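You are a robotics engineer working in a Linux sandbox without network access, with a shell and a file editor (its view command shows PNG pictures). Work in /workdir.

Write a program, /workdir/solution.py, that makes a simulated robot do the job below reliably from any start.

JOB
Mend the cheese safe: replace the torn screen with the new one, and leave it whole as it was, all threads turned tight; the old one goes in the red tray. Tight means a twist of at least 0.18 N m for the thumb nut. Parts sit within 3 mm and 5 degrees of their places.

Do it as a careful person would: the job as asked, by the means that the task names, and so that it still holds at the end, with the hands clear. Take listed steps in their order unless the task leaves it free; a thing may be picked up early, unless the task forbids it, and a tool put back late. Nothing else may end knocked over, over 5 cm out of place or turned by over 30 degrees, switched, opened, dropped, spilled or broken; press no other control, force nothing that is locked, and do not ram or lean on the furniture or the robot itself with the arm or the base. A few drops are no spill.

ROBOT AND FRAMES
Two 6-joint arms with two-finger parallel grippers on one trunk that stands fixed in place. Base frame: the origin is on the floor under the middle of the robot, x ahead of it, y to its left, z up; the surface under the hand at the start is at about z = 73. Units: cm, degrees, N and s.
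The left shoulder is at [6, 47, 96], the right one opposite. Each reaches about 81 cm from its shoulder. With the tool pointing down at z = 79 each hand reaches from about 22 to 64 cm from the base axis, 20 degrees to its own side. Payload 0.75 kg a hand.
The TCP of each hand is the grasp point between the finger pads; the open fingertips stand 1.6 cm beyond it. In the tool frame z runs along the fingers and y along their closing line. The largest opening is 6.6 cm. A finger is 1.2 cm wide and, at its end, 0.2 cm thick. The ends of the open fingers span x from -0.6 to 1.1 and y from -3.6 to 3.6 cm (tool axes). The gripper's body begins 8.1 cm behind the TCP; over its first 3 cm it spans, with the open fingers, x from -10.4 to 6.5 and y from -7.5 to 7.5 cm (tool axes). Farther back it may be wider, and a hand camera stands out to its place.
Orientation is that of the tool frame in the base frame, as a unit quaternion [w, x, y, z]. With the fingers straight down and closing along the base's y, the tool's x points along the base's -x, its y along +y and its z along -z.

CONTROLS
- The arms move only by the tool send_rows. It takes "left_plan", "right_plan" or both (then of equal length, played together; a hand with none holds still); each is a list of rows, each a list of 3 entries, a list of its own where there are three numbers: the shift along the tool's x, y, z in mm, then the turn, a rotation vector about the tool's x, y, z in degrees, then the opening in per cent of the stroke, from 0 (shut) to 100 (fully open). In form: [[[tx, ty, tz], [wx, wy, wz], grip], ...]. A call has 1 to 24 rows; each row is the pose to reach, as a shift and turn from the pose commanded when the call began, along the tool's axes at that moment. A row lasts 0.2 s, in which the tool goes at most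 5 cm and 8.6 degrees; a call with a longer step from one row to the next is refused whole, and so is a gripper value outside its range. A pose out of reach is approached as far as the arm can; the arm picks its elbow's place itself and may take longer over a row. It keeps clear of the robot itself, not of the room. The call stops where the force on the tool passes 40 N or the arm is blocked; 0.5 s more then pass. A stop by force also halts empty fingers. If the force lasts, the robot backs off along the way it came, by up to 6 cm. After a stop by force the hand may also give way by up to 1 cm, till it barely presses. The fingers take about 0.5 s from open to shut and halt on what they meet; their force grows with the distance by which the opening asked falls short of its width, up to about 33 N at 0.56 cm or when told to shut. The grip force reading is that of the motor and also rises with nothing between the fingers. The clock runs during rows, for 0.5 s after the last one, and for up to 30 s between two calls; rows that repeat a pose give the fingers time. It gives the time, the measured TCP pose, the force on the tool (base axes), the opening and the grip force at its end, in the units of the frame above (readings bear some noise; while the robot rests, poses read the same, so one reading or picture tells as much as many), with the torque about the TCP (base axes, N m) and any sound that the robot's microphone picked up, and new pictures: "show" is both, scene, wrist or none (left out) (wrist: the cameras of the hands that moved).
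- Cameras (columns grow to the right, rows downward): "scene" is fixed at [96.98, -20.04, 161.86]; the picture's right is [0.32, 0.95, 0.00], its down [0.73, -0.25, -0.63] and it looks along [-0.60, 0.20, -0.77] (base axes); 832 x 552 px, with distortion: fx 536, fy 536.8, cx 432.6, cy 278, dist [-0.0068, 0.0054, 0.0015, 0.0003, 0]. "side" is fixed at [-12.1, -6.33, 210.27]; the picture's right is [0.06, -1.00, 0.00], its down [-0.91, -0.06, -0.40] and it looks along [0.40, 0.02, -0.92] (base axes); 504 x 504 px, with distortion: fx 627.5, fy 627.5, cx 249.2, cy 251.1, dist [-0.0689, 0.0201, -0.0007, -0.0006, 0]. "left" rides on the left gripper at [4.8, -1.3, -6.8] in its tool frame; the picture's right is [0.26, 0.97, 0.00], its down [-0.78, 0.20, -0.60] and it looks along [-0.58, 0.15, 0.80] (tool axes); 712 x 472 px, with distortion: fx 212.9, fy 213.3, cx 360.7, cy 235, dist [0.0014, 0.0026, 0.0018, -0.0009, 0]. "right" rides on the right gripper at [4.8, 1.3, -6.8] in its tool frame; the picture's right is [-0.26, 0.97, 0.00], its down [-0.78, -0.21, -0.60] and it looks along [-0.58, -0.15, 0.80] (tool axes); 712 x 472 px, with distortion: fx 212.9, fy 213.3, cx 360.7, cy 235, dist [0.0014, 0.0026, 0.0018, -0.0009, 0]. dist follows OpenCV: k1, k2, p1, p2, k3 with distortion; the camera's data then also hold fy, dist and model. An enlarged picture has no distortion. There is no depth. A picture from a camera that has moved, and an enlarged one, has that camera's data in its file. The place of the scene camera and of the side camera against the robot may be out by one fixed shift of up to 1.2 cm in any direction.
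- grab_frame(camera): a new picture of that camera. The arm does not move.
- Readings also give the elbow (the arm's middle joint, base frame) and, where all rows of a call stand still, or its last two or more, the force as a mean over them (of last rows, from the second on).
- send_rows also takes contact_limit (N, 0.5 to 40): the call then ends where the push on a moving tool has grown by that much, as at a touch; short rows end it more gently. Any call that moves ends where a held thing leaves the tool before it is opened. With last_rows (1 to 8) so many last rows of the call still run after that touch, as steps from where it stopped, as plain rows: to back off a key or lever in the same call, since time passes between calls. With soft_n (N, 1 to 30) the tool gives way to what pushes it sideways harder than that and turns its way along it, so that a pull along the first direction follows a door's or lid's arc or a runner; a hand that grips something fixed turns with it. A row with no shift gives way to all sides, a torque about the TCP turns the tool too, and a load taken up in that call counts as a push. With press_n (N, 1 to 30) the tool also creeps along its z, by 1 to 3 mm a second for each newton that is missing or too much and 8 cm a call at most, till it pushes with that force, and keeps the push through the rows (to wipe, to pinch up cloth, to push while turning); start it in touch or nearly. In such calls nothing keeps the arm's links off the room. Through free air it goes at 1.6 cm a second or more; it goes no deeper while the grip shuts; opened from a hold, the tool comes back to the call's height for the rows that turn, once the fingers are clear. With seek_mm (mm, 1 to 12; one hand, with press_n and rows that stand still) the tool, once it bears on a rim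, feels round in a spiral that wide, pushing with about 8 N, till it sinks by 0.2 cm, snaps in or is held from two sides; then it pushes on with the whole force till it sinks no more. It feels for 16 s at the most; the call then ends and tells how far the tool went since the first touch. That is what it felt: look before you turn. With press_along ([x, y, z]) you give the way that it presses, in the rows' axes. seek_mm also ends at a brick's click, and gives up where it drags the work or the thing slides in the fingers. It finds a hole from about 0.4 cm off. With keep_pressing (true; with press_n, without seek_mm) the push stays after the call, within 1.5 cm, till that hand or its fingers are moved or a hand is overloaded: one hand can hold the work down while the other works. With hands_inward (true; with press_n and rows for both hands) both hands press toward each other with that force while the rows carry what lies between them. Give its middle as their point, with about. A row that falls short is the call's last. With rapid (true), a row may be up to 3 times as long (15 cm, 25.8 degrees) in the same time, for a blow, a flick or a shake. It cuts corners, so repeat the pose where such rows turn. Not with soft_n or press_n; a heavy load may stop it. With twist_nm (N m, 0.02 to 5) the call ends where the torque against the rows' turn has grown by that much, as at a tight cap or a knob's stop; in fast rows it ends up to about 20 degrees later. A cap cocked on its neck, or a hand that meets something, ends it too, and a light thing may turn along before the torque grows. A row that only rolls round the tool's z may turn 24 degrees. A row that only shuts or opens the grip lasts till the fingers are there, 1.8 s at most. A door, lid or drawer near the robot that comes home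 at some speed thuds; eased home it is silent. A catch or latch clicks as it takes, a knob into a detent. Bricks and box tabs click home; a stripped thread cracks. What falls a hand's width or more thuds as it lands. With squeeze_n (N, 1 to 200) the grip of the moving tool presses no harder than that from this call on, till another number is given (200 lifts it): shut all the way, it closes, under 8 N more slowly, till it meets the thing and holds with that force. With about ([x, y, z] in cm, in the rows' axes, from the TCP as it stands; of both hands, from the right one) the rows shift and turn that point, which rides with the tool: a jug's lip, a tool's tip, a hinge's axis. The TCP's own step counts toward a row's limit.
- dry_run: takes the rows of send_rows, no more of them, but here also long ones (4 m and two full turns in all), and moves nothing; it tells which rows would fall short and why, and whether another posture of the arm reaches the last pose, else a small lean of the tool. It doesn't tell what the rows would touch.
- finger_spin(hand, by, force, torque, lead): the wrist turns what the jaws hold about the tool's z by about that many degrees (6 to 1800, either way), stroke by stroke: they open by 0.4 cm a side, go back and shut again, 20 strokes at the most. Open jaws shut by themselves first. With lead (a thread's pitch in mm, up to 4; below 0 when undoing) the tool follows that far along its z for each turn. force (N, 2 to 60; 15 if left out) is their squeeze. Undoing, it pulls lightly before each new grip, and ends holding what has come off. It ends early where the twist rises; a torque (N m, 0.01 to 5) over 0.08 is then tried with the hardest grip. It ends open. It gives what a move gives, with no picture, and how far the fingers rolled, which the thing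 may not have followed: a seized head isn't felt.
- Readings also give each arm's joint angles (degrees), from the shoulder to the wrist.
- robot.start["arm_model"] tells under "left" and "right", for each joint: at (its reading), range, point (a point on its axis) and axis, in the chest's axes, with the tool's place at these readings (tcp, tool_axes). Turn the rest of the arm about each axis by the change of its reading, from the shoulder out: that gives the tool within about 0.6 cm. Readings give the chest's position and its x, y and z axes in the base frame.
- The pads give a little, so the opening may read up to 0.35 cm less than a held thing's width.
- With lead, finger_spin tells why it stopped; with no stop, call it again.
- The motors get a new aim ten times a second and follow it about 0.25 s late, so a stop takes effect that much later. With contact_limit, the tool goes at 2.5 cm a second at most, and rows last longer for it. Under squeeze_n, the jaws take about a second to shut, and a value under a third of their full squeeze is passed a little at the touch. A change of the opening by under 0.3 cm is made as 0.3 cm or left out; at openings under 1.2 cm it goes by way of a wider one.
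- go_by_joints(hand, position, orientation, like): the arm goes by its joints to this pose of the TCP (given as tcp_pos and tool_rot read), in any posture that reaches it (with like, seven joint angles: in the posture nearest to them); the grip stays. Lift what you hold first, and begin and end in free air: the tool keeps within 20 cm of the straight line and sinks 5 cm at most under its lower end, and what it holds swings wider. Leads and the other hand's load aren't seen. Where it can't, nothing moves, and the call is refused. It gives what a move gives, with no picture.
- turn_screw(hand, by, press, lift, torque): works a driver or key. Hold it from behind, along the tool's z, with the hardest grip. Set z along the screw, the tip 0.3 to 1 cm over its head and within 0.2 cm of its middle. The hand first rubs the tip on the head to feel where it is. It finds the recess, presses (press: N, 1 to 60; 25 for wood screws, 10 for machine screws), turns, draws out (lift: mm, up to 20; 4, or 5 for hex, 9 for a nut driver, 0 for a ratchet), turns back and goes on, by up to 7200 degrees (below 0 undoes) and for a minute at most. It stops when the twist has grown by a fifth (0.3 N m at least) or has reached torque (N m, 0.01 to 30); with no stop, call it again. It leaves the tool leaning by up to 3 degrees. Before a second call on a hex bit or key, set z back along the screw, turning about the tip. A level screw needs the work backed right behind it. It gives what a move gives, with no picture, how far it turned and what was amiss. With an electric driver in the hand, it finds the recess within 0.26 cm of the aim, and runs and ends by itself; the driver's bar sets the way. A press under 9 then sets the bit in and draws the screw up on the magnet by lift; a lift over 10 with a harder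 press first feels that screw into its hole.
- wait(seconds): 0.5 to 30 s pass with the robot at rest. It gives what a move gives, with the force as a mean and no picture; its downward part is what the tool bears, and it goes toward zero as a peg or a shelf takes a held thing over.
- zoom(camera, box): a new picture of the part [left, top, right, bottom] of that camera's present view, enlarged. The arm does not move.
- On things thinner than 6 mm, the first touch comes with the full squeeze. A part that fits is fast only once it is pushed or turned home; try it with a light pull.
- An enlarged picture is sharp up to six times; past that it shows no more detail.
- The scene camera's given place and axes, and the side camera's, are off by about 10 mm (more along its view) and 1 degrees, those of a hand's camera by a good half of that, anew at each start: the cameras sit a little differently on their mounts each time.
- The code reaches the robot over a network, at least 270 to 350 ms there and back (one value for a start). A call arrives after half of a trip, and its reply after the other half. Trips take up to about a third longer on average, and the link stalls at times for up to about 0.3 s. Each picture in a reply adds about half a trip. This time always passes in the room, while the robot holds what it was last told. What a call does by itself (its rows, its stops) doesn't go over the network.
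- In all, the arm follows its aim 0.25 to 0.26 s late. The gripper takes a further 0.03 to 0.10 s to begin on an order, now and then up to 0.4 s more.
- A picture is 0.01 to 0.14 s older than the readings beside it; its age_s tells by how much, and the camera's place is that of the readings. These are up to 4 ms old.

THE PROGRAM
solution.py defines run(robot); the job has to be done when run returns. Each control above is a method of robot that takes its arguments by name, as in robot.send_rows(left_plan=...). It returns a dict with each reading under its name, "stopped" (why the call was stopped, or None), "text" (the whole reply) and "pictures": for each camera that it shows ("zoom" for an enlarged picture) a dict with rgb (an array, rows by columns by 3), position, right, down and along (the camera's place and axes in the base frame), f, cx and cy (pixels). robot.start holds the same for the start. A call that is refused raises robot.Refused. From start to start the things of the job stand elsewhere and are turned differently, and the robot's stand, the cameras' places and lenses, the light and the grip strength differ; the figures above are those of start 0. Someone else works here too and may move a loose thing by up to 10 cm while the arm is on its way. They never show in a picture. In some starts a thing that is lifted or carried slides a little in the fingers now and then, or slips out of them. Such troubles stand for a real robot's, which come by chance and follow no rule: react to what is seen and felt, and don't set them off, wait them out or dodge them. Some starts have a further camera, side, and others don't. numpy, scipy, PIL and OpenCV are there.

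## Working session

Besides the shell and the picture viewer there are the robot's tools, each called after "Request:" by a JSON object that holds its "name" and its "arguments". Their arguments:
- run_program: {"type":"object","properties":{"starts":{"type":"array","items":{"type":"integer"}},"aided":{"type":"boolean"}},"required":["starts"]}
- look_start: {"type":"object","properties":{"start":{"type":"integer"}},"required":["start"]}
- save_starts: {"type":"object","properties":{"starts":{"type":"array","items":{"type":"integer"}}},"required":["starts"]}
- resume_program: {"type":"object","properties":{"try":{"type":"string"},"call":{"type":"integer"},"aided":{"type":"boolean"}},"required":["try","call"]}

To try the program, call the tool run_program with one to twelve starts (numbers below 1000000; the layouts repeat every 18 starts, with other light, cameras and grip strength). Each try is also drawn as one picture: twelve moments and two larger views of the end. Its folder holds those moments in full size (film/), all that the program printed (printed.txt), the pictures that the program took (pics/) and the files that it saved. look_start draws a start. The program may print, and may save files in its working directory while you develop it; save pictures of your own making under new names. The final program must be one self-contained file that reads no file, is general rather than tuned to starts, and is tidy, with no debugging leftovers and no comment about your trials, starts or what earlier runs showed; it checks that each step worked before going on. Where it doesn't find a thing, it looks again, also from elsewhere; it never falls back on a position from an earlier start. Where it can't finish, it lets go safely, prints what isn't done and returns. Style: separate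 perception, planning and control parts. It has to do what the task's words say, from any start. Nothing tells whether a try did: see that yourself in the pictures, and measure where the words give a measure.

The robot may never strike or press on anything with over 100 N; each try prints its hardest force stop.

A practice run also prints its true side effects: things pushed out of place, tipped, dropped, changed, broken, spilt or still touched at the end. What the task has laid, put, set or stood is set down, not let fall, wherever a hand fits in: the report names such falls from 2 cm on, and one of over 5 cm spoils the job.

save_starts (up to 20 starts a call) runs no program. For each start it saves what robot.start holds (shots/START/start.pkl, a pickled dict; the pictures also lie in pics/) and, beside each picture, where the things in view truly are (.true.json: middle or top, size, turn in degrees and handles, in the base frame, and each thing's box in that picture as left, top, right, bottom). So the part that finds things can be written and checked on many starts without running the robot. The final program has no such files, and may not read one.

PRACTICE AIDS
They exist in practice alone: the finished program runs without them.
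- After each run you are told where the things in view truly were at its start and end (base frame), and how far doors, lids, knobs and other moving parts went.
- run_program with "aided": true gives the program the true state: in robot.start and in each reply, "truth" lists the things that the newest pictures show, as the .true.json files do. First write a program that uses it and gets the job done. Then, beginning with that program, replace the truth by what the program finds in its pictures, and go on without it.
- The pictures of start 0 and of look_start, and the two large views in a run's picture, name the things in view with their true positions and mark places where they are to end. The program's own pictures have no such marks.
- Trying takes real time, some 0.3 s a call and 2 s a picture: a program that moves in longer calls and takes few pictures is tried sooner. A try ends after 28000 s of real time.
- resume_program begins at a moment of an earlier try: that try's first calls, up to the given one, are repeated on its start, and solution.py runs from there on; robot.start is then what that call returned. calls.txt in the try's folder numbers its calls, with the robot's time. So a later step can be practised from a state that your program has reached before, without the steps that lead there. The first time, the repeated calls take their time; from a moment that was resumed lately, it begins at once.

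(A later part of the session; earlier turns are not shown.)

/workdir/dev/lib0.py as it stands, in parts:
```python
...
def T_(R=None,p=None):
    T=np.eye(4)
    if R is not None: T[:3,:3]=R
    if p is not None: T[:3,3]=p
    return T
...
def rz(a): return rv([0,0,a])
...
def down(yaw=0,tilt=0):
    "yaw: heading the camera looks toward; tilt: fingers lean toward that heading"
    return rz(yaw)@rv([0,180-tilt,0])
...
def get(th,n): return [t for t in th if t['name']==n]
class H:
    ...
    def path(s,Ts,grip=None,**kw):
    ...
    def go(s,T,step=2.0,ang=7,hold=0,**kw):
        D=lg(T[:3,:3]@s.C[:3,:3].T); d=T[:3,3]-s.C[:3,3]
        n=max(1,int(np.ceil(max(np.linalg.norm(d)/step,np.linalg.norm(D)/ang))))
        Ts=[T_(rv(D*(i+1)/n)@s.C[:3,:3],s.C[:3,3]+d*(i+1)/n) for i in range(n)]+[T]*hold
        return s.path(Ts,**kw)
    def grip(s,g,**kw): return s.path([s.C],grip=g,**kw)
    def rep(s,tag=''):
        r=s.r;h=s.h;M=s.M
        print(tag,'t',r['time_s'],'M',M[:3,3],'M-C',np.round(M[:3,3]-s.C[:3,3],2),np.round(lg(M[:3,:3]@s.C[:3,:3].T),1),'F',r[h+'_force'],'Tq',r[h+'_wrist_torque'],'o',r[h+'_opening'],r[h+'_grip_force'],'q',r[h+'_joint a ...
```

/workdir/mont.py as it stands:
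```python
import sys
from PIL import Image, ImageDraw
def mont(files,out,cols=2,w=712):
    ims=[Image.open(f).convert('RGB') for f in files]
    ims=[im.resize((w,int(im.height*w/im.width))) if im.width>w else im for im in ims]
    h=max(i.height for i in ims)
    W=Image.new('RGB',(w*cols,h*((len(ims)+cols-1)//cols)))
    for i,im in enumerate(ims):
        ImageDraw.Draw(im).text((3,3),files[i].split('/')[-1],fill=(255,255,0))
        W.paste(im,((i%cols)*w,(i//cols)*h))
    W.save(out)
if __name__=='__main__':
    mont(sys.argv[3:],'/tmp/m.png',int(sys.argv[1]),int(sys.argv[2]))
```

Request:
{"name": "run_program", "arguments": {"starts": [0], "aided": true}}

```text
start 0: the program ran to its end; ended at 301 s after 17 calls; force stops 0; side effects: safe nut is still touched; picture: runs/003_start0/film.png
truly, at the start (base frame, cm): cheese safe middle [45.0, 12.9, 81.8], turned -84.0 degrees; new screen middle [61.1, 23.0, 80.4], turned -96.0 degrees; fly screen middle [45.7, 5.5, 81.6], turned 6.0 degrees; fly screen middle [52.3, 13.6, 81.6], turned -84.0 degrees; fly screen middle [44.2, 20.2, 81.6], turned 6.0 degrees; safe roof middle [45.0, 12.9, 90.2], turned -84.0 degrees; thumb nut middle [36.4, 19.7, 90.0], turned -84.0 degrees; thumb nut middle [53.5, 6.0, 90.0], turned -84.0 degrees; torn screen middle [37.6, 12.1, 81.6], turned -84.0 degrees; scrap tray top [55.4, -27.1, 73.4], turned 88.0 degrees; screen holder middle [61.1, 23.0, 74.5], turned -96.0 degrees; red tray middle [55.4, -27.1, 74.2], turned 88.0 degrees
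truly, at the end (base frame, cm): cheese safe middle [45.1, 13.5, 81.8], turned -86.0 degrees; new screen middle [61.1, 23.0, 80.4], turned -96.0 degrees; fly screen middle [45.6, 6.2, 81.6], turned 4.0 degrees; fly screen middle [52.4, 14.0, 81.6], turned -86.0 degrees; fly screen middle [44.6, 21.0, 81.6], turned 4.0 degrees; safe roof middle [45.1, 13.5, 90.2], turned -86.0 degrees; thumb nut middle [36.9, 20.8, 90.0], turned 96.0 degrees; thumb nut middle [53.3, 6.3, 90.0], turned -86.0 degrees; torn screen middle [37.7, 13.1, 81.6], turned -86.0 degrees; scrap tray top [55.4, -27.1, 73.4], turned 88.0 degrees; screen holder middle [61.1, 23.0, 74.5], turned -96.0 degrees; red tray middle [55.4, -27.1, 74.2], turned 88.0 degrees
0.1, 74.9, 41.6] {}
at t 3.9 M [36.65 19.69 91.56] M-C [ 0.25 -0.01  0.56] [-0.1 -0.5 -0.2] F [0.7, 0.2, 3.0] Tq [0.04, 0.11, -0.09] o 4.61 0.1 q [41.8, 14.8, 0.0, 98.7, -0.2, 66.1, 41.6] {}
shut t 7.1 M [36.59 19.64 91.34] M-C [ 0.19 -0.06  0.34] [-0.2 -0.5 -0.2] F [-3.7, 3.1, -0.3] Tq [-0.18, -0.08, 0.01] o 2.54 12.4 q [41.9, 14.8, 0.0, 99.1, -0.2, 65.6, 41.7] {}
spin t 101.5 M [36.91 19.42 90.88] M-C [ 0.51 -0.28 -0.12] [  0.8   0.8 111.7] F [0.3, -1.6, 2.1] Tq [0.03, 0.06, 0.14] o 6.61 0.0 q [41.3, 16.5, 0.0, 97.6, 0.9, 66.5, 152.7] {'fingers rolled': -138.0, 'strokes': 5}
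[('cheese safe', [45.1, 13.0, 81.8], -85.0, 0), ('thumb nut', [36.8, 20.1, 90.0], 57.0, 0), ('thumb nut', [53.5, 5.9, 90.0], -85.0, 0)]
spin t 169.4 M [36.98 19.2  90.93] M-C [ 0.58 -0.5  -0.07] [  3.4   2.3 135.5] F [-1.6, -1.9, 5.0] Tq [0.07, 0.07, 0.01] o 6.55 0.0 q [40.6, 17.6, 0.0, 95.8, 2.8, 68.5, 175.0] {'fingers rolled': -3.0, 'strokes': 3}
[('cheese safe', [45.0, 13.1, 81.8], -86.0, 0), ('thumb nut', [36.7, 20.3, 90.0], 60.0, 0), ('thumb nut', [53.3, 5.9, 90.0], -86.0, 0)]
spin t 232.9 M [37.44 19.35 90.95] M-C [ 1.04 -0.35 -0.05] [  3.8   2.2 131.9] F [0.5, -2.9, 4.4] Tq [0.06, 0.14, 0.04] o 6.57 0.0 q [40.1, 18.3, 0.0, 94.8, 2.7, 69.3, 171.0] {'fingers rolled': -2.0, 'strokes': 2}
[('cheese safe', [45.0, 13.3, 81.8], -87.0, 0), ('thumb nut', [36.9, 20.6, 90.0], 73.0, 0), ('thumb nut', [53.2, 5.9, 90.0], -87.0, 0)]
spin t 294.2 M [38.67 19.85 91.11] M-C [2.27 0.15 0.11] [  3.5   3.1 138.1] F [3.1, -2.8, 2.8] Tq [0.13, 0.07, 0.02] o 0.0 25.8 q [38.3, 18.9, 0.0, 93.4, 3.3, 69.5, 175.2] {'stopped': 'the grip shut on nothing', 'strokes': 1}
[('cheese safe', [45.1, 13.5, 81.8], -86.0, 0), ('thumb nut', [36.9, 20.8, 90.0], 96.0, 0), ('thumb nut', [53.3, 6.3, 90.0], -86.0, 0)]
spin t 297.2 M [38.67 19.85 91.11] M-C [2.27 0.15 0.11] [  3.4   3.1 138.2] F [2.9, -2.7, 1.6] Tq [0.15, 0.05, 0.01] o 0.0 25.4 q [38.3, 18.9, 0.0, 93.5, 3.3, 69.4, 175.2] {'stopped': 'the jaws are shut, and hold nothing'}
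[('cheese safe', [45.1, 13.5, 81.8], -86.0, 0), ('thumb nut', [36.9, 20.8, 90.0], 96.0, 0), ('thumb nut', [53.3, 6.3, 90.0], -86.0, 0)]
spin t 300.2 M [38.67 19.85 91.11] M-C [2.27 0.15 0.11] [  3.4   3.1 138.2] F [3.0, -3.2, 3.2] Tq [0.13, 0.08, 0.0] o 0.0 26.1 q [38.3, 18.9, 0.0, 93.5, 3.3, 69.4, 175.2] {'stopped': 'the jaws are shut, and hold nothing'}
[('cheese safe', [45.1, 13.5, 81.8], -86.0, 0), ('thumb nut', [36.9, 20.8, 90.0], 96.0, 0), ('thumb nut', [53.3, 6.3, 90.0], -86.0, 0)]
```

```bash
cd /workdir/runs/003_start0/; cat calls.txt | tr '\n' ';'; ls pics | grep png | tr '\n' ' '; cd pics; python3 /workdir/mont.py 3 520 003_zoom.png 004_left.png 005_zoom.png 007_zoom.png 009_zoom.png 011_zoom.png
```

```text
1 2.0 s send_rows;2 3.9 s send_rows;3 4.6 s zoom;4 7.1 s send_rows;5 7.6 s zoom;6 101.5 s finger_spin;7 101.8 s zoom;8 169.4 s finger_spin;9 169.8 s zoom;10 232.9 s finger_spin;11 233.3 s zoom;12 294.2 s finger_spin;13 294.6 s zoom;14 297.2 s finger_spin;15 297.7 s zoom;16 300.2 s finger_spin;17 300.8 s zoom;000_left.png 000_right.png 000_scene.png 000_side.png 002_left.png 002_scene.png 003_zoom.png 004_left.png 005_zoom.png 008_zoom.png 011_zoom.png 014_zoom.png 017_zoom.png 019_zoom.png 021_zoom.png Traceback (most recent call last):
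  File "/workdir/mont.py", line 13, in <module>
    mont(sys.argv[3:],'/tmp/m.png',int(sys.argv[1]),int(sys.argv[2]))
    ~~~~^^^^^^^^^^^^^^^^^^^^^^^^^^^^^^^^^^^^^^^^^^^^^^^^^^^^^^^^^^^^^
  File "/workdir/mont.py", line 4, in mont
    ims=[Image.open(f).convert('RGB') for f in files]
         ~~~~~~~~~~^^^
    fp = builtins.open(filename, "rb")
FileNotFoundError: [Errno 2] No such file or directory: '007_zoom.png'
```

View /tmp/m.png

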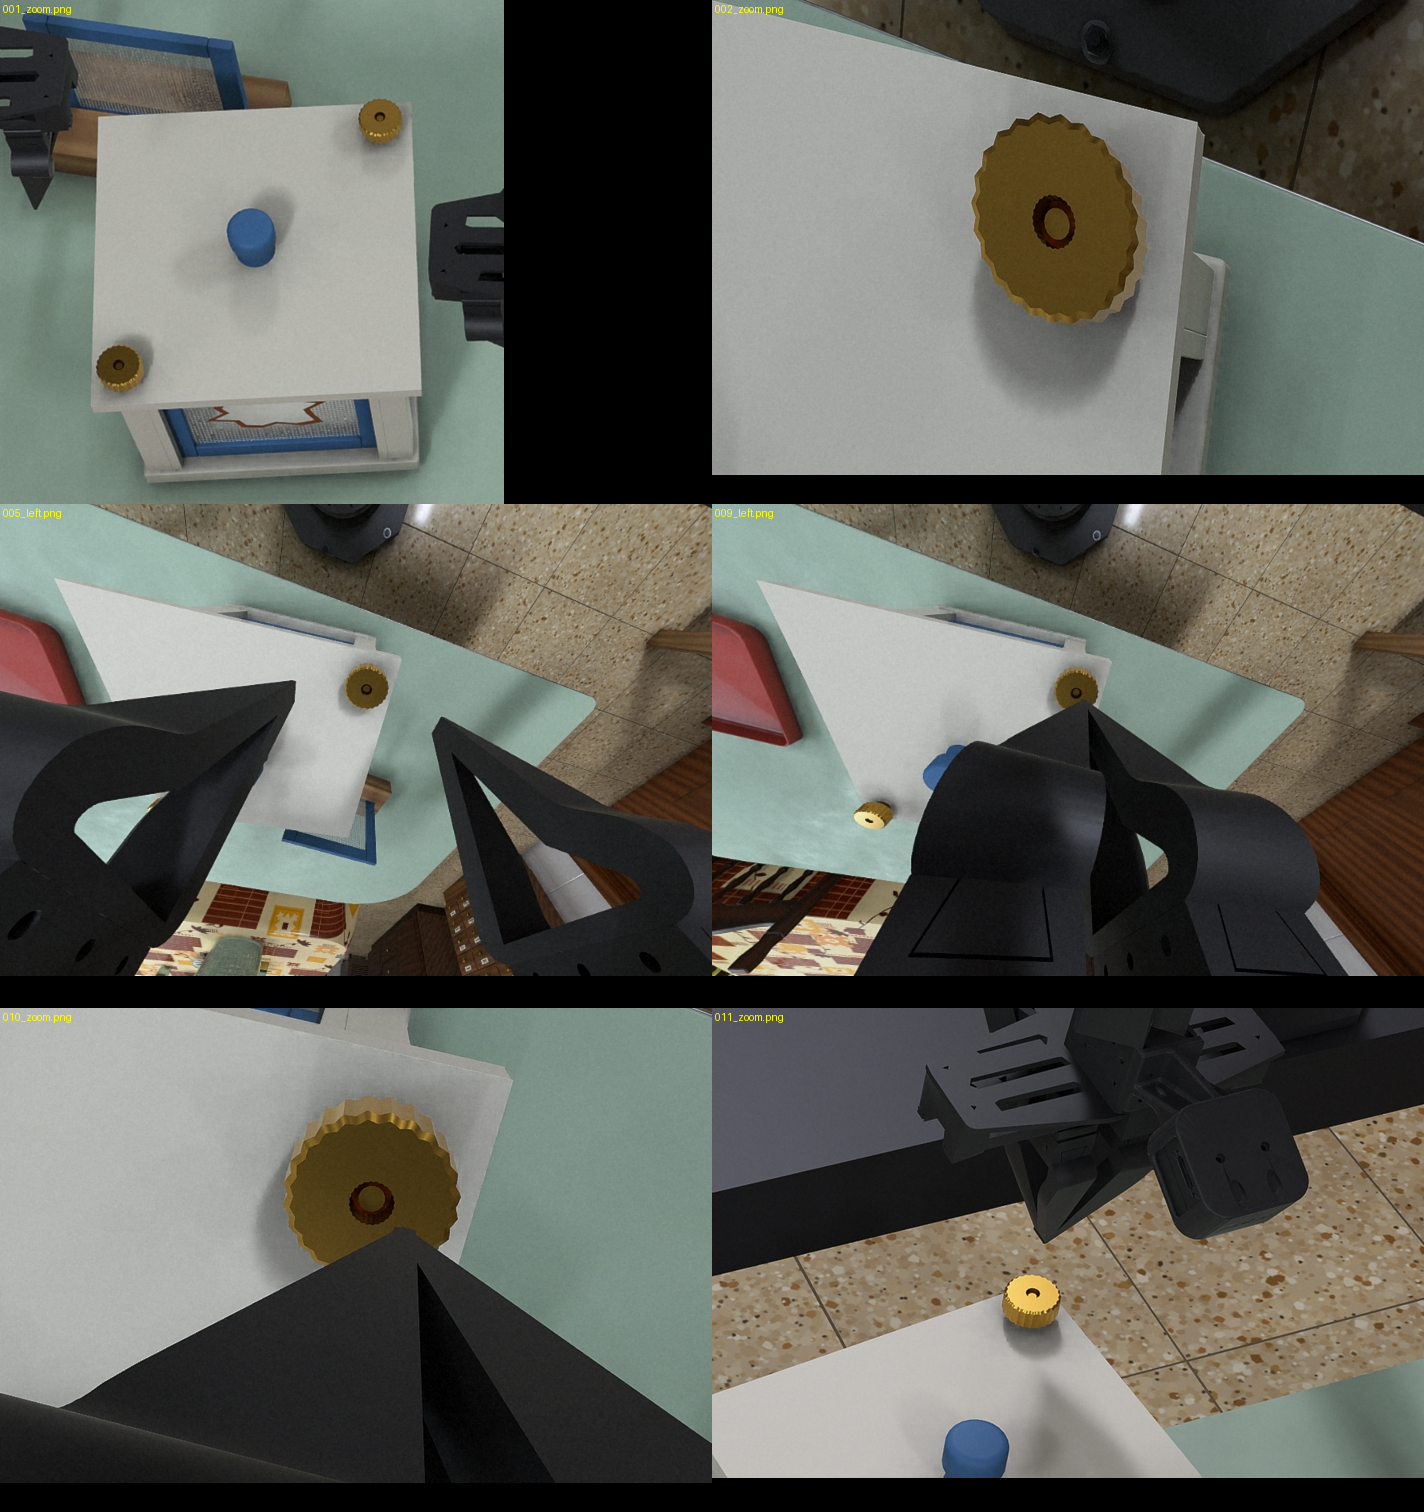

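```bash
cd /workdir/runs/003_start0/pics; python3 /workdir/mont.py 2 560 004_left.png 005_zoom.png 008_zoom.png 014_zoom.png
```

```text
(no output)
```

View /tmp/m.png

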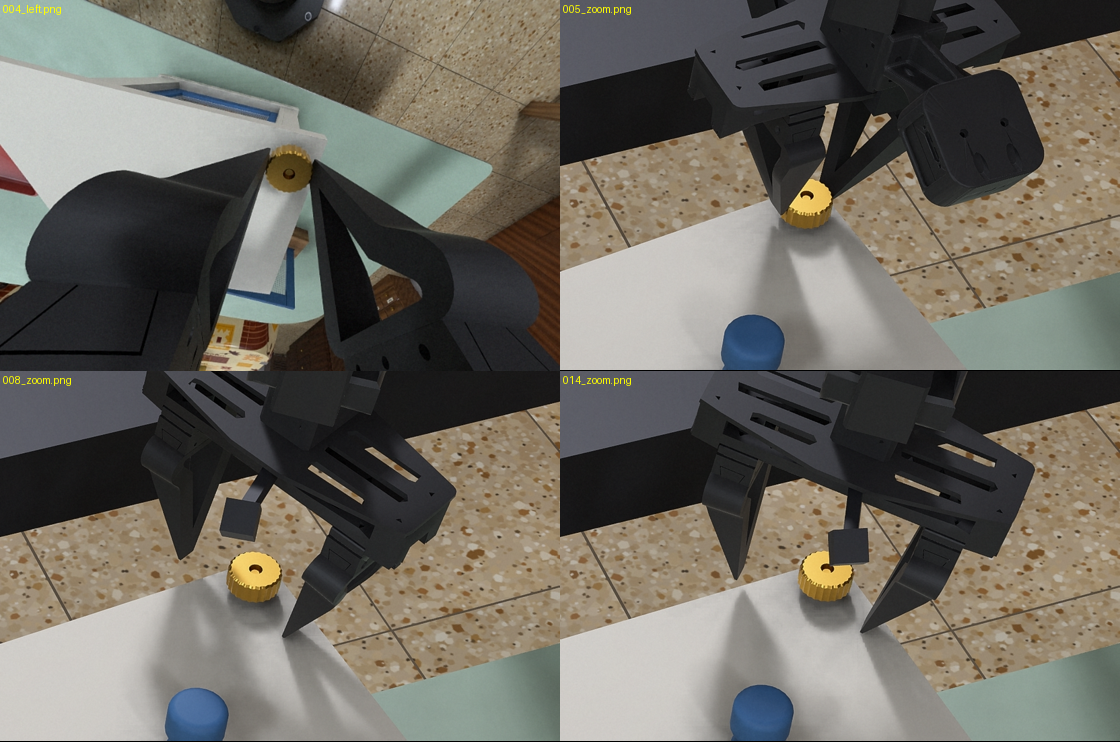

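```bash
cd /workdir; cat > solution.py <<'E'
import sys; sys.path.insert(0,'/workdir/dev')
from lib0 import *
def run(robot):
    th=robot.start['truth']
    c=np.array(get(th,'safe roof')[0]['centre']); c[2]=89.2
    rng=np.random.default_rng(1)
    out=[]
    Hs={h:H(robot,h) for h in('left','right')}
    for h,sg in(('left',1),('right',-1)):
        O=Hs['right' if h=='left' else 'left']; A=Hs[h]
        O.go(T_(down(0),[28,-sg*35,108]),step=3)
        sh=np.array([6,47*sg,96]); d=c-sh; az=np.degrees(np.arctan2(d[1],d[0]))
        n=0
        while n<22:
            yaw=az+rng.uniform(-50,50); tilt=rng.uniform(0,45); roll=rng.uniform(-100,100)*(n%3==0)
            R=down(yaw,tilt)@rz(roll)
            dist=rng.uniform(10,20)
            p=c+np.r_[rng.uniform(-6,6,2),0]-R[:,2]*dist
            w=p-20*R[:,2]
            if np.linalg.norm(w-sh)>57 or p[2]<98: continue
            n+=1
            A.go(T_(R,p),step=3,ang=8,hold=2,show='wrist'); A.rep()
            out.append((h,A.C.copy(),A.r))
            if n%6==0:
                for k in range(3):
                    A.r=robot.wait(seconds=1+k); A.rep('  wait')
        A.go(T_(down(az,20),A.C[:3,3]),step=3)
        for g in(100,70,40,10,0):
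            A.grip(g); r=robot.zoom(camera=h,box=[260,140,460,270]); r.update({k:v for k,v in A.r.items() if k!='pictures'}); out.append((h+'_zoom',A.C.copy(),r))
        A.grip(100)
    pickle.dump((robot.start,out),open('data.pkl','wb'))
E
```

```text
(no output)
```

Request:
{"name": "run_program", "arguments": {"starts": [0,3,7], "aided": true}}

```text
start 0: the program ran to its end; ended at 210 s after 88 calls; force stops 0; side effects: none; picture: runs/004_start0/film.png
truly, at the start (base frame, cm): cheese safe middle [45.0, 12.9, 81.8], turned -84.0 degrees; new screen middle [61.1, 23.0, 80.4], turned -96.0 degrees; fly screen middle [45.7, 5.5, 81.6], turned 6.0 degrees; fly screen middle [52.3, 13.6, 81.6], turned -84.0 degrees; fly screen middle [44.2, 20.2, 81.6], turned 6.0 degrees; safe roof middle [45.0, 12.9, 90.2], turned -84.0 degrees; thumb nut middle [36.4, 19.7, 90.0], turned -84.0 degrees; thumb nut middle [53.5, 6.0, 90.0], turned -84.0 degrees; torn screen middle [37.6, 12.1, 81.6], turned -84.0 degrees; scrap tray top [55.4, -27.1, 73.4], turned 88.0 degrees; screen holder middle [61.1, 23.0, 74.5], turned -96.0 degrees; red tray middle [55.4, -27.1, 74.2], turned 88.0 degrees
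truly, at the end (base frame, cm): cheese safe middle [45.0, 12.9, 81.8], turned -84.0 degrees; new screen middle [61.1, 23.0, 80.4], turned -96.0 degrees; fly screen middle [45.7, 5.5, 81.6], turned 6.0 degrees; fly screen middle [52.3, 13.6, 81.6], turned -84.0 degrees; fly screen middle [44.2, 20.2, 81.6], turned 6.0 degrees; safe roof middle [45.0, 12.9, 90.2], turned -84.0 degrees; thumb nut middle [36.4, 19.7, 90.0], turned -84.0 degrees; thumb nut middle [53.5, 6.0, 90.0], turned -84.0 degrees; torn screen middle [37.6, 12.1, 81.6], turned -84.0 degrees; scrap tray top [55.4, -27.1, 73.4], turned 88.0 degrees; screen holder middle [61.1, 23.0, 74.5], turned -96.0 degrees; red tray middle [55.4, -27.1, 74.2], turned 88.0 degrees
  wait t 159.9 M [ 45.53  -3.28 101.33] M-C [-0.07 -0.12  0.22] [ 0.1  0.3 -0.3] F [-8.0, -5.7, -1.1] Tq [-0.02, -0.04, -0.11] o 6.61 0.0 q [37.1, 31.2, 0.0, 63.2, 37.5, 64.8, -65.6] {}
 t 163.8 M [41.72 -0.65 98.93] M-C [ 0.18 -0.08 -0.73] [-0.3  0.5 -0.1] F [12.5, 10.8, 1.3] Tq [-0.12, 0.08, 0.17] o 6.61 0.2 q [43.7, 27.5, 0.0, 73.2, 33.4, 53.4, 38.5] {}
 t 167.1 M [ 40.77   0.84 103.36] M-C [ 0.19 -0.01 -0.74] [-0.5  0.8 -0.7] F [9.1, 13.4, 2.2] Tq [-0.03, 0.21, -0.11] o 6.61 0.0 q [54.9, 24.0, 0.0, 68.6, -3.4, 52.1, 6.3] {}
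 t 169.2 M [ 36.35   5.82 104.04] M-C [-0.06 -0.31  0.01] [-0.3 -0.1 -0.1] F [-5.6, -11.1, -1.0] Tq [-0.19, 0.1, 0.04] o 6.61 0.1 q [62.8, 25.7, 0.0, 66.2, -10.9, 49.5, 16.8] {}
 t 172.5 M [ 47.81  -3.11 102.22] M-C [-0.13 -0.24  0.13] [ 0.2  0.3 -0.2] F [-12.7, -9.8, -3.5] Tq [0.01, -0.09, -0.11] o 6.61 0.0 q [38.8, 30.5, 0.0, 61.7, 28.1, 58.7, -93.2] {}
 t 176.3 M [ 37.58   2.1  102.82] M-C [-0.1  -0.26 -0.04] [-0.2 -0.1  0. ] F [-5.3, -12.6, -2.6] Tq [0.07, 0.0, 0.13] o 6.61 0.1 q [67.0, 24.9, 0.0, 71.7, -36.7, 55.6, 58.8] {}
 t 178.2 M [38.09  4.39 99.82] M-C [-0.14 -0.06  0.2 ] [-0.1 -0.  -0.4] F [-7.7, -15.6, -5.4] Tq [0.14, -0.08, -0.05] o 6.61 0.1 q [63.6, 36.2, 0.0, 52.7, -18.4, 68.2, 40.2] {}
  wait t 180.2 M [38.1   4.41 99.84] M-C [-0.13 -0.04  0.22] [-0.1 -0.  -0.4] F [-7.6, -13.5, -3.8] Tq [0.13, -0.11, -0.05] o 6.61 0.1 q [63.6, 36.2, 0.0, 52.6, -18.4, 68.2, 40.2] {}
  wait t 183.1 M [38.12  4.43 99.86] M-C [-0.11 -0.02  0.24] [-0.   0.  -0.4] F [-6.9, -12.7, -3.4] Tq [0.13, -0.08, -0.04] o 6.61 0.1 q [63.6, 36.3, 0.0, 52.5, -18.4, 68.2, 40.2] {}
  wait t 187.0 M [38.1   4.44 99.84] M-C [-0.13 -0.01  0.22] [-0.   0.  -0.4] F [-5.2, -8.9, -1.9] Tq [0.08, -0.08, -0.05] o 6.61 0.0 q [63.6, 36.3, 0.0, 52.5, -18.4, 68.2, 40.2] {}
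 t 190.0 M [ 39.32   0.26 104.01] M-C [-0.25  0.01 -1.22] [-1.3  0.9 -0. ] F [-1.2, -0.5, -4.1] Tq [0.11, -0.12, -0.07] o 6.61 0.1 q [53.1, 25.5, 0.0, 62.7, 5.5, 63.3, -47.1] {}
 t 192.9 M [ 38.32   3.99 101.05] M-C [ 0.08 -0.13  0.58] [ 0.2 -0.3 -0.1] F [0.4, -1.2, 2.5] Tq [-0.17, 0.12, 0.03] o 6.61 0.0 q [60.9, 25.3, 0.0, 72.8, -14.3, 43.9, 22.3] {}
 t 194.7 M [42.16  2.7  99.52] M-C [-0.04  0.01  0.42] [ 0.2 -0.2 -0.3] F [-2.6, -3.3, 2.0] Tq [-0.16, 0.08, -0.1] o 6.61 0.1 q [56.0, 27.3, 0.0, 72.9, -10.0, 39.9, 15.2] {}
 t 197.0 M [43.79  2.5  99.07] M-C [-0.28 -0.08  0.1 ] [-0.   0.4  0.1] F [-10.1, -12.6, -2.8] Tq [0.14, -0.08, -0.04] o 6.61 0.0 q [54.9, 30.8, 0.0, 66.7, -9.8, 45.7, -14.7] {}

start 3: the program ran to its end; ended at 207 s after 88 calls; force stops 0; side effects: none; picture: runs/004_start3/film.png
truly, at the start (base frame, cm): cheese safe middle [45.1, -0.1, 81.8], turned -109.0 degrees; new screen middle [57.4, 27.0, 80.4], turned -122.0 degrees; fly screen middle [42.6, -7.1, 81.6], turned -19.0 degrees; fly screen middle [52.0, -2.5, 81.6], turned -109.0 degrees; fly screen middle [47.5, 6.9, 81.6], turned -19.0 degrees; safe roof middle [45.1, -0.1, 90.2], turned -109.0 degrees; thumb nut middle [40.2, 9.7, 90.0], turned -109.0 degrees; thumb nut middle [49.9, -10.0, 90.0], turned -109.0 degrees; torn screen middle [38.1, 2.3, 81.6], turned -109.0 degrees; scrap tray top [58.2, -24.0, 73.4], turned -99.0 degrees; red tray middle [58.2, -24.0, 74.2], turned -99.0 degrees; screen holder middle [57.4, 27.0, 74.5], turned -122.0 degrees
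truly, at the end (base frame, cm): cheese safe middle [45.1, -0.1, 81.8], turned -109.0 degrees; new screen middle [57.4, 27.0, 80.4], turned -122.0 degrees; fly screen middle [42.6, -7.1, 81.6], turned -19.0 degrees; fly screen middle [52.0, -2.5, 81.6], turned -109.0 degrees; fly screen middle [47.5, 6.9, 81.6], turned -19.0 degrees; safe roof middle [45.1, -0.1, 90.2], turned -109.0 degrees; thumb nut middle [40.2, 9.7, 90.0], turned -109.0 degrees; thumb nut middle [49.9, -10.0, 90.0], turned -109.0 degrees; torn screen middle [38.1, 2.3, 81.6], turned -109.0 degrees; scrap tray top [58.2, -24.0, 73.4], turned -99.0 degrees; red tray middle [58.2, -24.0, 74.2], turned -99.0 degrees
 -36.2] {}
  wait t 158.1 M [ 46.8  -11.14 106.54] M-C [-0.03  0.02 -0.03] [-0.2  0.1 -0.2] F [-8.2, -4.6, -3.1] Tq [0.0, -0.09, -0.14] o 6.6 0.0 q [36.2, 23.7, 0.0, 59.4, 14.5, 76.7, -36.2] {}
 t 160.6 M [ 31.91  -4.91 102.22] M-C [ 0.14  0.21 -0.2 ] [-0.4 -0.2  0.2] F [2.9, 8.3, 1.5] Tq [0.06, 0.08, 0.15] o 6.6 0.1 q [70.9, 10.8, 0.0, 93.0, -40.0, 56.7, 1.9] {}
 t 163.6 M [ 40.18  -2.83 101.46] M-C [-0.2  -0.19 -0.21] [-0.8 -0.2  0.1] F [-5.4, -9.6, -2.2] Tq [-0.1, 0.11, -0.02] o 6.6 0.0 q [59.6, 17.2, 0.0, 86.0, -31.6, 42.8, 47.2] {}
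 t 166.2 M [44.3  -3.12 99.76] M-C [-0.11 -0.18 -0.16] [-0.2  0.3  0.1] F [-10.3, -9.1, -2.6] Tq [0.03, -0.11, -0.1] o 6.6 0.1 q [44.1, 26.7, 0.0, 70.0, 17.3, 55.4, -33.4] {}
 t 170.1 M [ 41.95  -7.74 106.64] M-C [ 0.06 -0.32 -0.01] [-0.4  0.2  0. ] F [-8.5, -11.1, -6.0] Tq [0.1, -0.02, 0.11] o 6.6 0.0 q [52.3, 20.4, 0.0, 64.4, -13.4, 74.2, 88.1] {}
 t 174.3 M [39.79 -2.14 97.89] M-C [-0.37  0.07 -0.16] [-0.5  0.1  0.2] F [-8.8, -9.4, -1.9] Tq [0.02, -0.12, -0.13] o 6.6 0.0 q [47.6, 24.8, 0.0, 75.8, 18.8, 54.9, -39.5] {}
 t 176.1 M [ 44.52  -3.84 101.44] M-C [-0.09 -0.11 -0.21] [-0.5  0.6 -0.3] F [-12.4, -9.2, -3.5] Tq [0.0, -0.11, -0.14] o 6.6 0.2 q [40.2, 30.3, 0.0, 60.8, 25.9, 68.4, -53.6] {}
  wait t 178.1 M [ 44.53  -3.83 101.46] M-C [-0.08 -0.1  -0.19] [-0.5  0.4 -0.3] F [-11.7, -8.7, -3.2] Tq [0.01, -0.07, -0.15] o 6.6 0.1 q [40.2, 30.3, 0.0, 60.8, 25.9, 68.5, -53.7] {}
  wait t 180.9 M [ 44.55  -3.81 101.48] M-C [-0.06 -0.08 -0.17] [-0.4  0.5 -0.3] F [-10.2, -8.0, -3.1] Tq [-0.02, -0.06, -0.11] o 6.6 0.0 q [40.2, 30.4, 0.0, 60.7, 25.9, 68.5, -53.7] {}
  wait t 184.8 M [ 44.57  -3.78 101.5 ] M-C [-0.04 -0.05 -0.15] [-0.4  0.5 -0.3] F [-7.6, -6.5, -1.8] Tq [-0.05, -0.08, -0.12] o 6.6 0.0 q [40.2, 30.4, 0.0, 60.6, 26.0, 68.5, -53.7] {}
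 t 186.9 M [ 41.93 -10.01 102.44] M-C [ 0.26 -0.   -0.55] [-0.8  0.3 -0.2] F [8.3, 8.3, 2.2] Tq [-0.06, 0.1, 0.06] o 6.6 0.0 q [47.1, 11.7, 0.0, 86.8, -4.1, 51.6, -27.0] {}
 t 189.5 M [ 28.47  -3.4  103.57] M-C [ 0.17  0.08 -0.32] [-0.7 -0.5  0. ] F [1.9, 3.6, 0.6] Tq [0.04, 0.02, 0.1] o 6.6 0.1 q [73.2, 5.7, 0.0, 97.7, -36.6, 48.3, 57.9] {}
 t 192.4 M [ 48.22 -10.13 101.86] M-C [-0.22 -0.05 -0.06] [-0.3  0.6 -0.1] F [-13.9, -6.9, -3.4] Tq [0.1, 0.04, -0.12] o 6.6 0.0 q [29.0, 28.4, 0.0, 66.4, 38.5, 70.5, -72.8] {}
 t 195.2 M [ 34.17  -6.67 102.28] M-C [ 0.17 -0.11  0.02] [-0.4 -0.1  0.2] F [-0.3, -2.4, -0.3] Tq [0.09, 0.02, 0.11] o 6.6 0.1 q [65.6, 9.9, 0.0, 92.3, -32.8, 55.9, 20.8] {}

start 7: the program ran to its end; ended at 207 s after 88 calls; force stops 0; side effects: none; picture: runs/004_start7/film.png
truly, at the start (base frame, cm): cheese safe middle [42.9, 3.6, 81.8], turned -69.0 degrees; new screen middle [50.7, 31.7, 80.4], turned -74.0 degrees; fly screen middle [45.5, -3.3, 81.6], turned 21.0 degrees; fly screen middle [49.9, 6.2, 81.6], turned -69.0 degrees; fly screen middle [40.3, 10.5, 81.6], turned 21.0 degrees; safe roof middle [42.9, 3.6, 90.2], turned -69.0 degrees; thumb nut middle [33.0, 8.1, 90.0], turned -69.0 degrees; thumb nut middle [52.9, -0.9, 90.0], turned -69.0 degrees; torn screen middle [36.0, 1.0, 81.6], turned -69.0 degrees; scrap tray top [46.3, -22.8, 73.4], turned -103.0 degrees; screen holder middle [50.7, 31.7, 74.5], turned -74.0 degrees; red tray middle [46.3, -22.8, 74.2], turned -103.0 degrees
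truly, at the end (base frame, cm): cheese safe middle [42.9, 3.6, 81.8], turned -69.0 degrees; new screen middle [50.7, 31.7, 80.4], turned -74.0 degrees; fly screen middle [45.5, -3.3, 81.6], turned 21.0 degrees; fly screen middle [49.9, 6.2, 81.6], turned -69.0 degrees; fly screen middle [40.3, 10.5, 81.6], turned 21.0 degrees; safe roof middle [42.9, 3.6, 90.2], turned -69.0 degrees; thumb nut middle [33.0, 8.1, 90.0], turned -69.0 degrees; thumb nut middle [52.9, -0.9, 90.0], turned -69.0 degrees; torn screen middle [36.0, 1.0, 81.6], turned -69.0 degrees; scrap tray top [46.3, -22.8, 73.4], turned -103.0 degrees; red tray middle [46.3, -22.8, 74.2], turned -103.0 degrees; screen holder middle [50.7, 31.7, 74.5], turned -74.0 degrees
 t 160.6 M [ 33.38 -11.38 102.03] M-C [ 0.06  0.08 -0.09] [0.2 0.4 0.2] F [5.4, 4.0, -0.3] Tq [-0.04, 0.06, 0.09] o 6.61 0.0 q [45.5, -4.1, 0.0, 112.8, 28.4, 34.6, -41.2] {}
 t 163.2 M [ 36.75   0.87 102.95] M-C [ 0.1  -0.35  0.14] [-0.2  0.4  0. ] F [-6.9, -15.5, -6.2] Tq [0.13, -0.03, 0.11] o 6.61 0.0 q [61.4, 28.8, 0.0, 57.9, -12.2, 72.3, 42.7] {}
 t 165.1 M [ 35.52   4.61 100.7 ] M-C [-0.03 -0.02  0.1 ] [-0.2  0.4 -0.5] F [-8.3, -17.2, -5.4] Tq [0.05, 0.02, -0.08] o 6.61 0.1 q [64.9, 35.3, 0.0, 51.5, -14.8, 72.3, 36.2] {}
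 t 167.4 M [ 33.23  -3.39 104.26] M-C [ 0.08  0.04 -0.6 ] [-0.7  0.4 -0.1] F [6.6, 13.7, 3.6] Tq [-0.14, 0.13, 0.01] o 6.61 0.0 q [66.4, 13.2, 0.0, 82.7, -25.7, 59.9, 49.4] {}
 t 169.6 M [ 37.01  -4.19 104.15] M-C [-0.25 -0.04 -0.12] [-0.1  0.5 -0.2] F [-8.3, -13.5, -5.8] Tq [0.14, -0.12, -0.08] o 6.61 0.1 q [58.9, 22.4, 0.0, 65.2, -13.2, 75.6, 14.4] {}
 t 172.1 M [ 42.85  -1.98 104.56] M-C [-0.34 -0.01 -0.07] [-0.3  0.6 -0. ] F [-9.5, -8.1, -2.6] Tq [-0.19, 0.11, -0.03] o 6.61 0.0 q [45.0, 23.3, 0.0, 68.0, 20.1, 56.8, -34.1] {}
 t 175.0 M [ 34.4   -3.9  104.14] M-C [-0.09 -0.34 -0.08] [-0.2  0.1 -0.1] F [-4.6, -9.9, -3.9] Tq [0.08, 0.05, 0.08] o 6.61 0.1 q [61.6, 19.7, 0.0, 69.3, -13.5, 74.4, 39.8] {}
  wait t 177.0 M [ 34.4   -3.88 104.16] M-C [-0.09 -0.32 -0.06] [-0.1  0.1 -0.2] F [-3.6, -7.9, -2.7] Tq [0.05, 0.03, 0.14] o 6.61 0.1 q [61.6, 19.8, 0.0, 69.2, -13.5, 74.4, 39.8] {}
  wait t 179.9 M [ 34.4   -3.85 104.17] M-C [-0.09 -0.29 -0.05] [-0.1  0.  -0.2] F [-3.2, -7.6, -2.6] Tq [0.05, -0.03, 0.1] o 6.61 0.0 q [61.6, 19.8, 0.0, 69.1, -13.5, 74.4, 39.8] {}
  wait t 183.8 M [ 34.39  -3.81 104.2 ] M-C [-0.1  -0.25 -0.02] [-0.   0.  -0.1] F [-3.5, -6.5, -2.2] Tq [0.06, 0.04, 0.08] o 6.61 0.0 q [61.7, 19.8, 0.0, 69.1, -13.5, 74.4, 39.8] {}
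 t 186.6 M [ 35.76  -6.05 106.12] M-C [-0.06  0.25 -0.5 ] [-0.4  0.4  0.2] F [3.7, 9.3, 2.2] Tq [-0.03, -0.02, -0.09] o 6.61 0.0 q [54.5, 10.3, 0.0, 81.1, -1.4, 60.5, -20.1] {}
 t 189.1 M [ 41.66  -4.2  100.52] M-C [-0.31 -0.05  0.06] [-0.2  0.2  0.7] F [-11.0, -13.6, -5.4] Tq [0.03, -0.13, 0.11] o 6.61 0.1 q [50.8, 30.6, 0.0, 57.5, -1.6, 76.5, 6.2] {}
 t 191.3 M [ 39.09  -1.69 104.17] M-C [ 0.27  0.05 -1.1 ] [-0.8  1.  -0.5] F [-3.7, -4.9, -6.0] Tq [0.05, -0.06, -0.1] o 6.61 0.1 q [51.4, 30.7, 0.0, 51.0, 7.1, 81.0, -20.2] {}
 t 194.2 M [ 37.25   0.76 100.29] M-C [ 0.07 -0.13  0.05] [-0.2  0.3 -0.2] F [-7.9, -14.3, -4.2] Tq [0.0, 0.07, 0.1] o 6.61 0.1 q [59.8, 34.5, 0.0, 51.6, -8.7, 78.9, 37.2] {}
```

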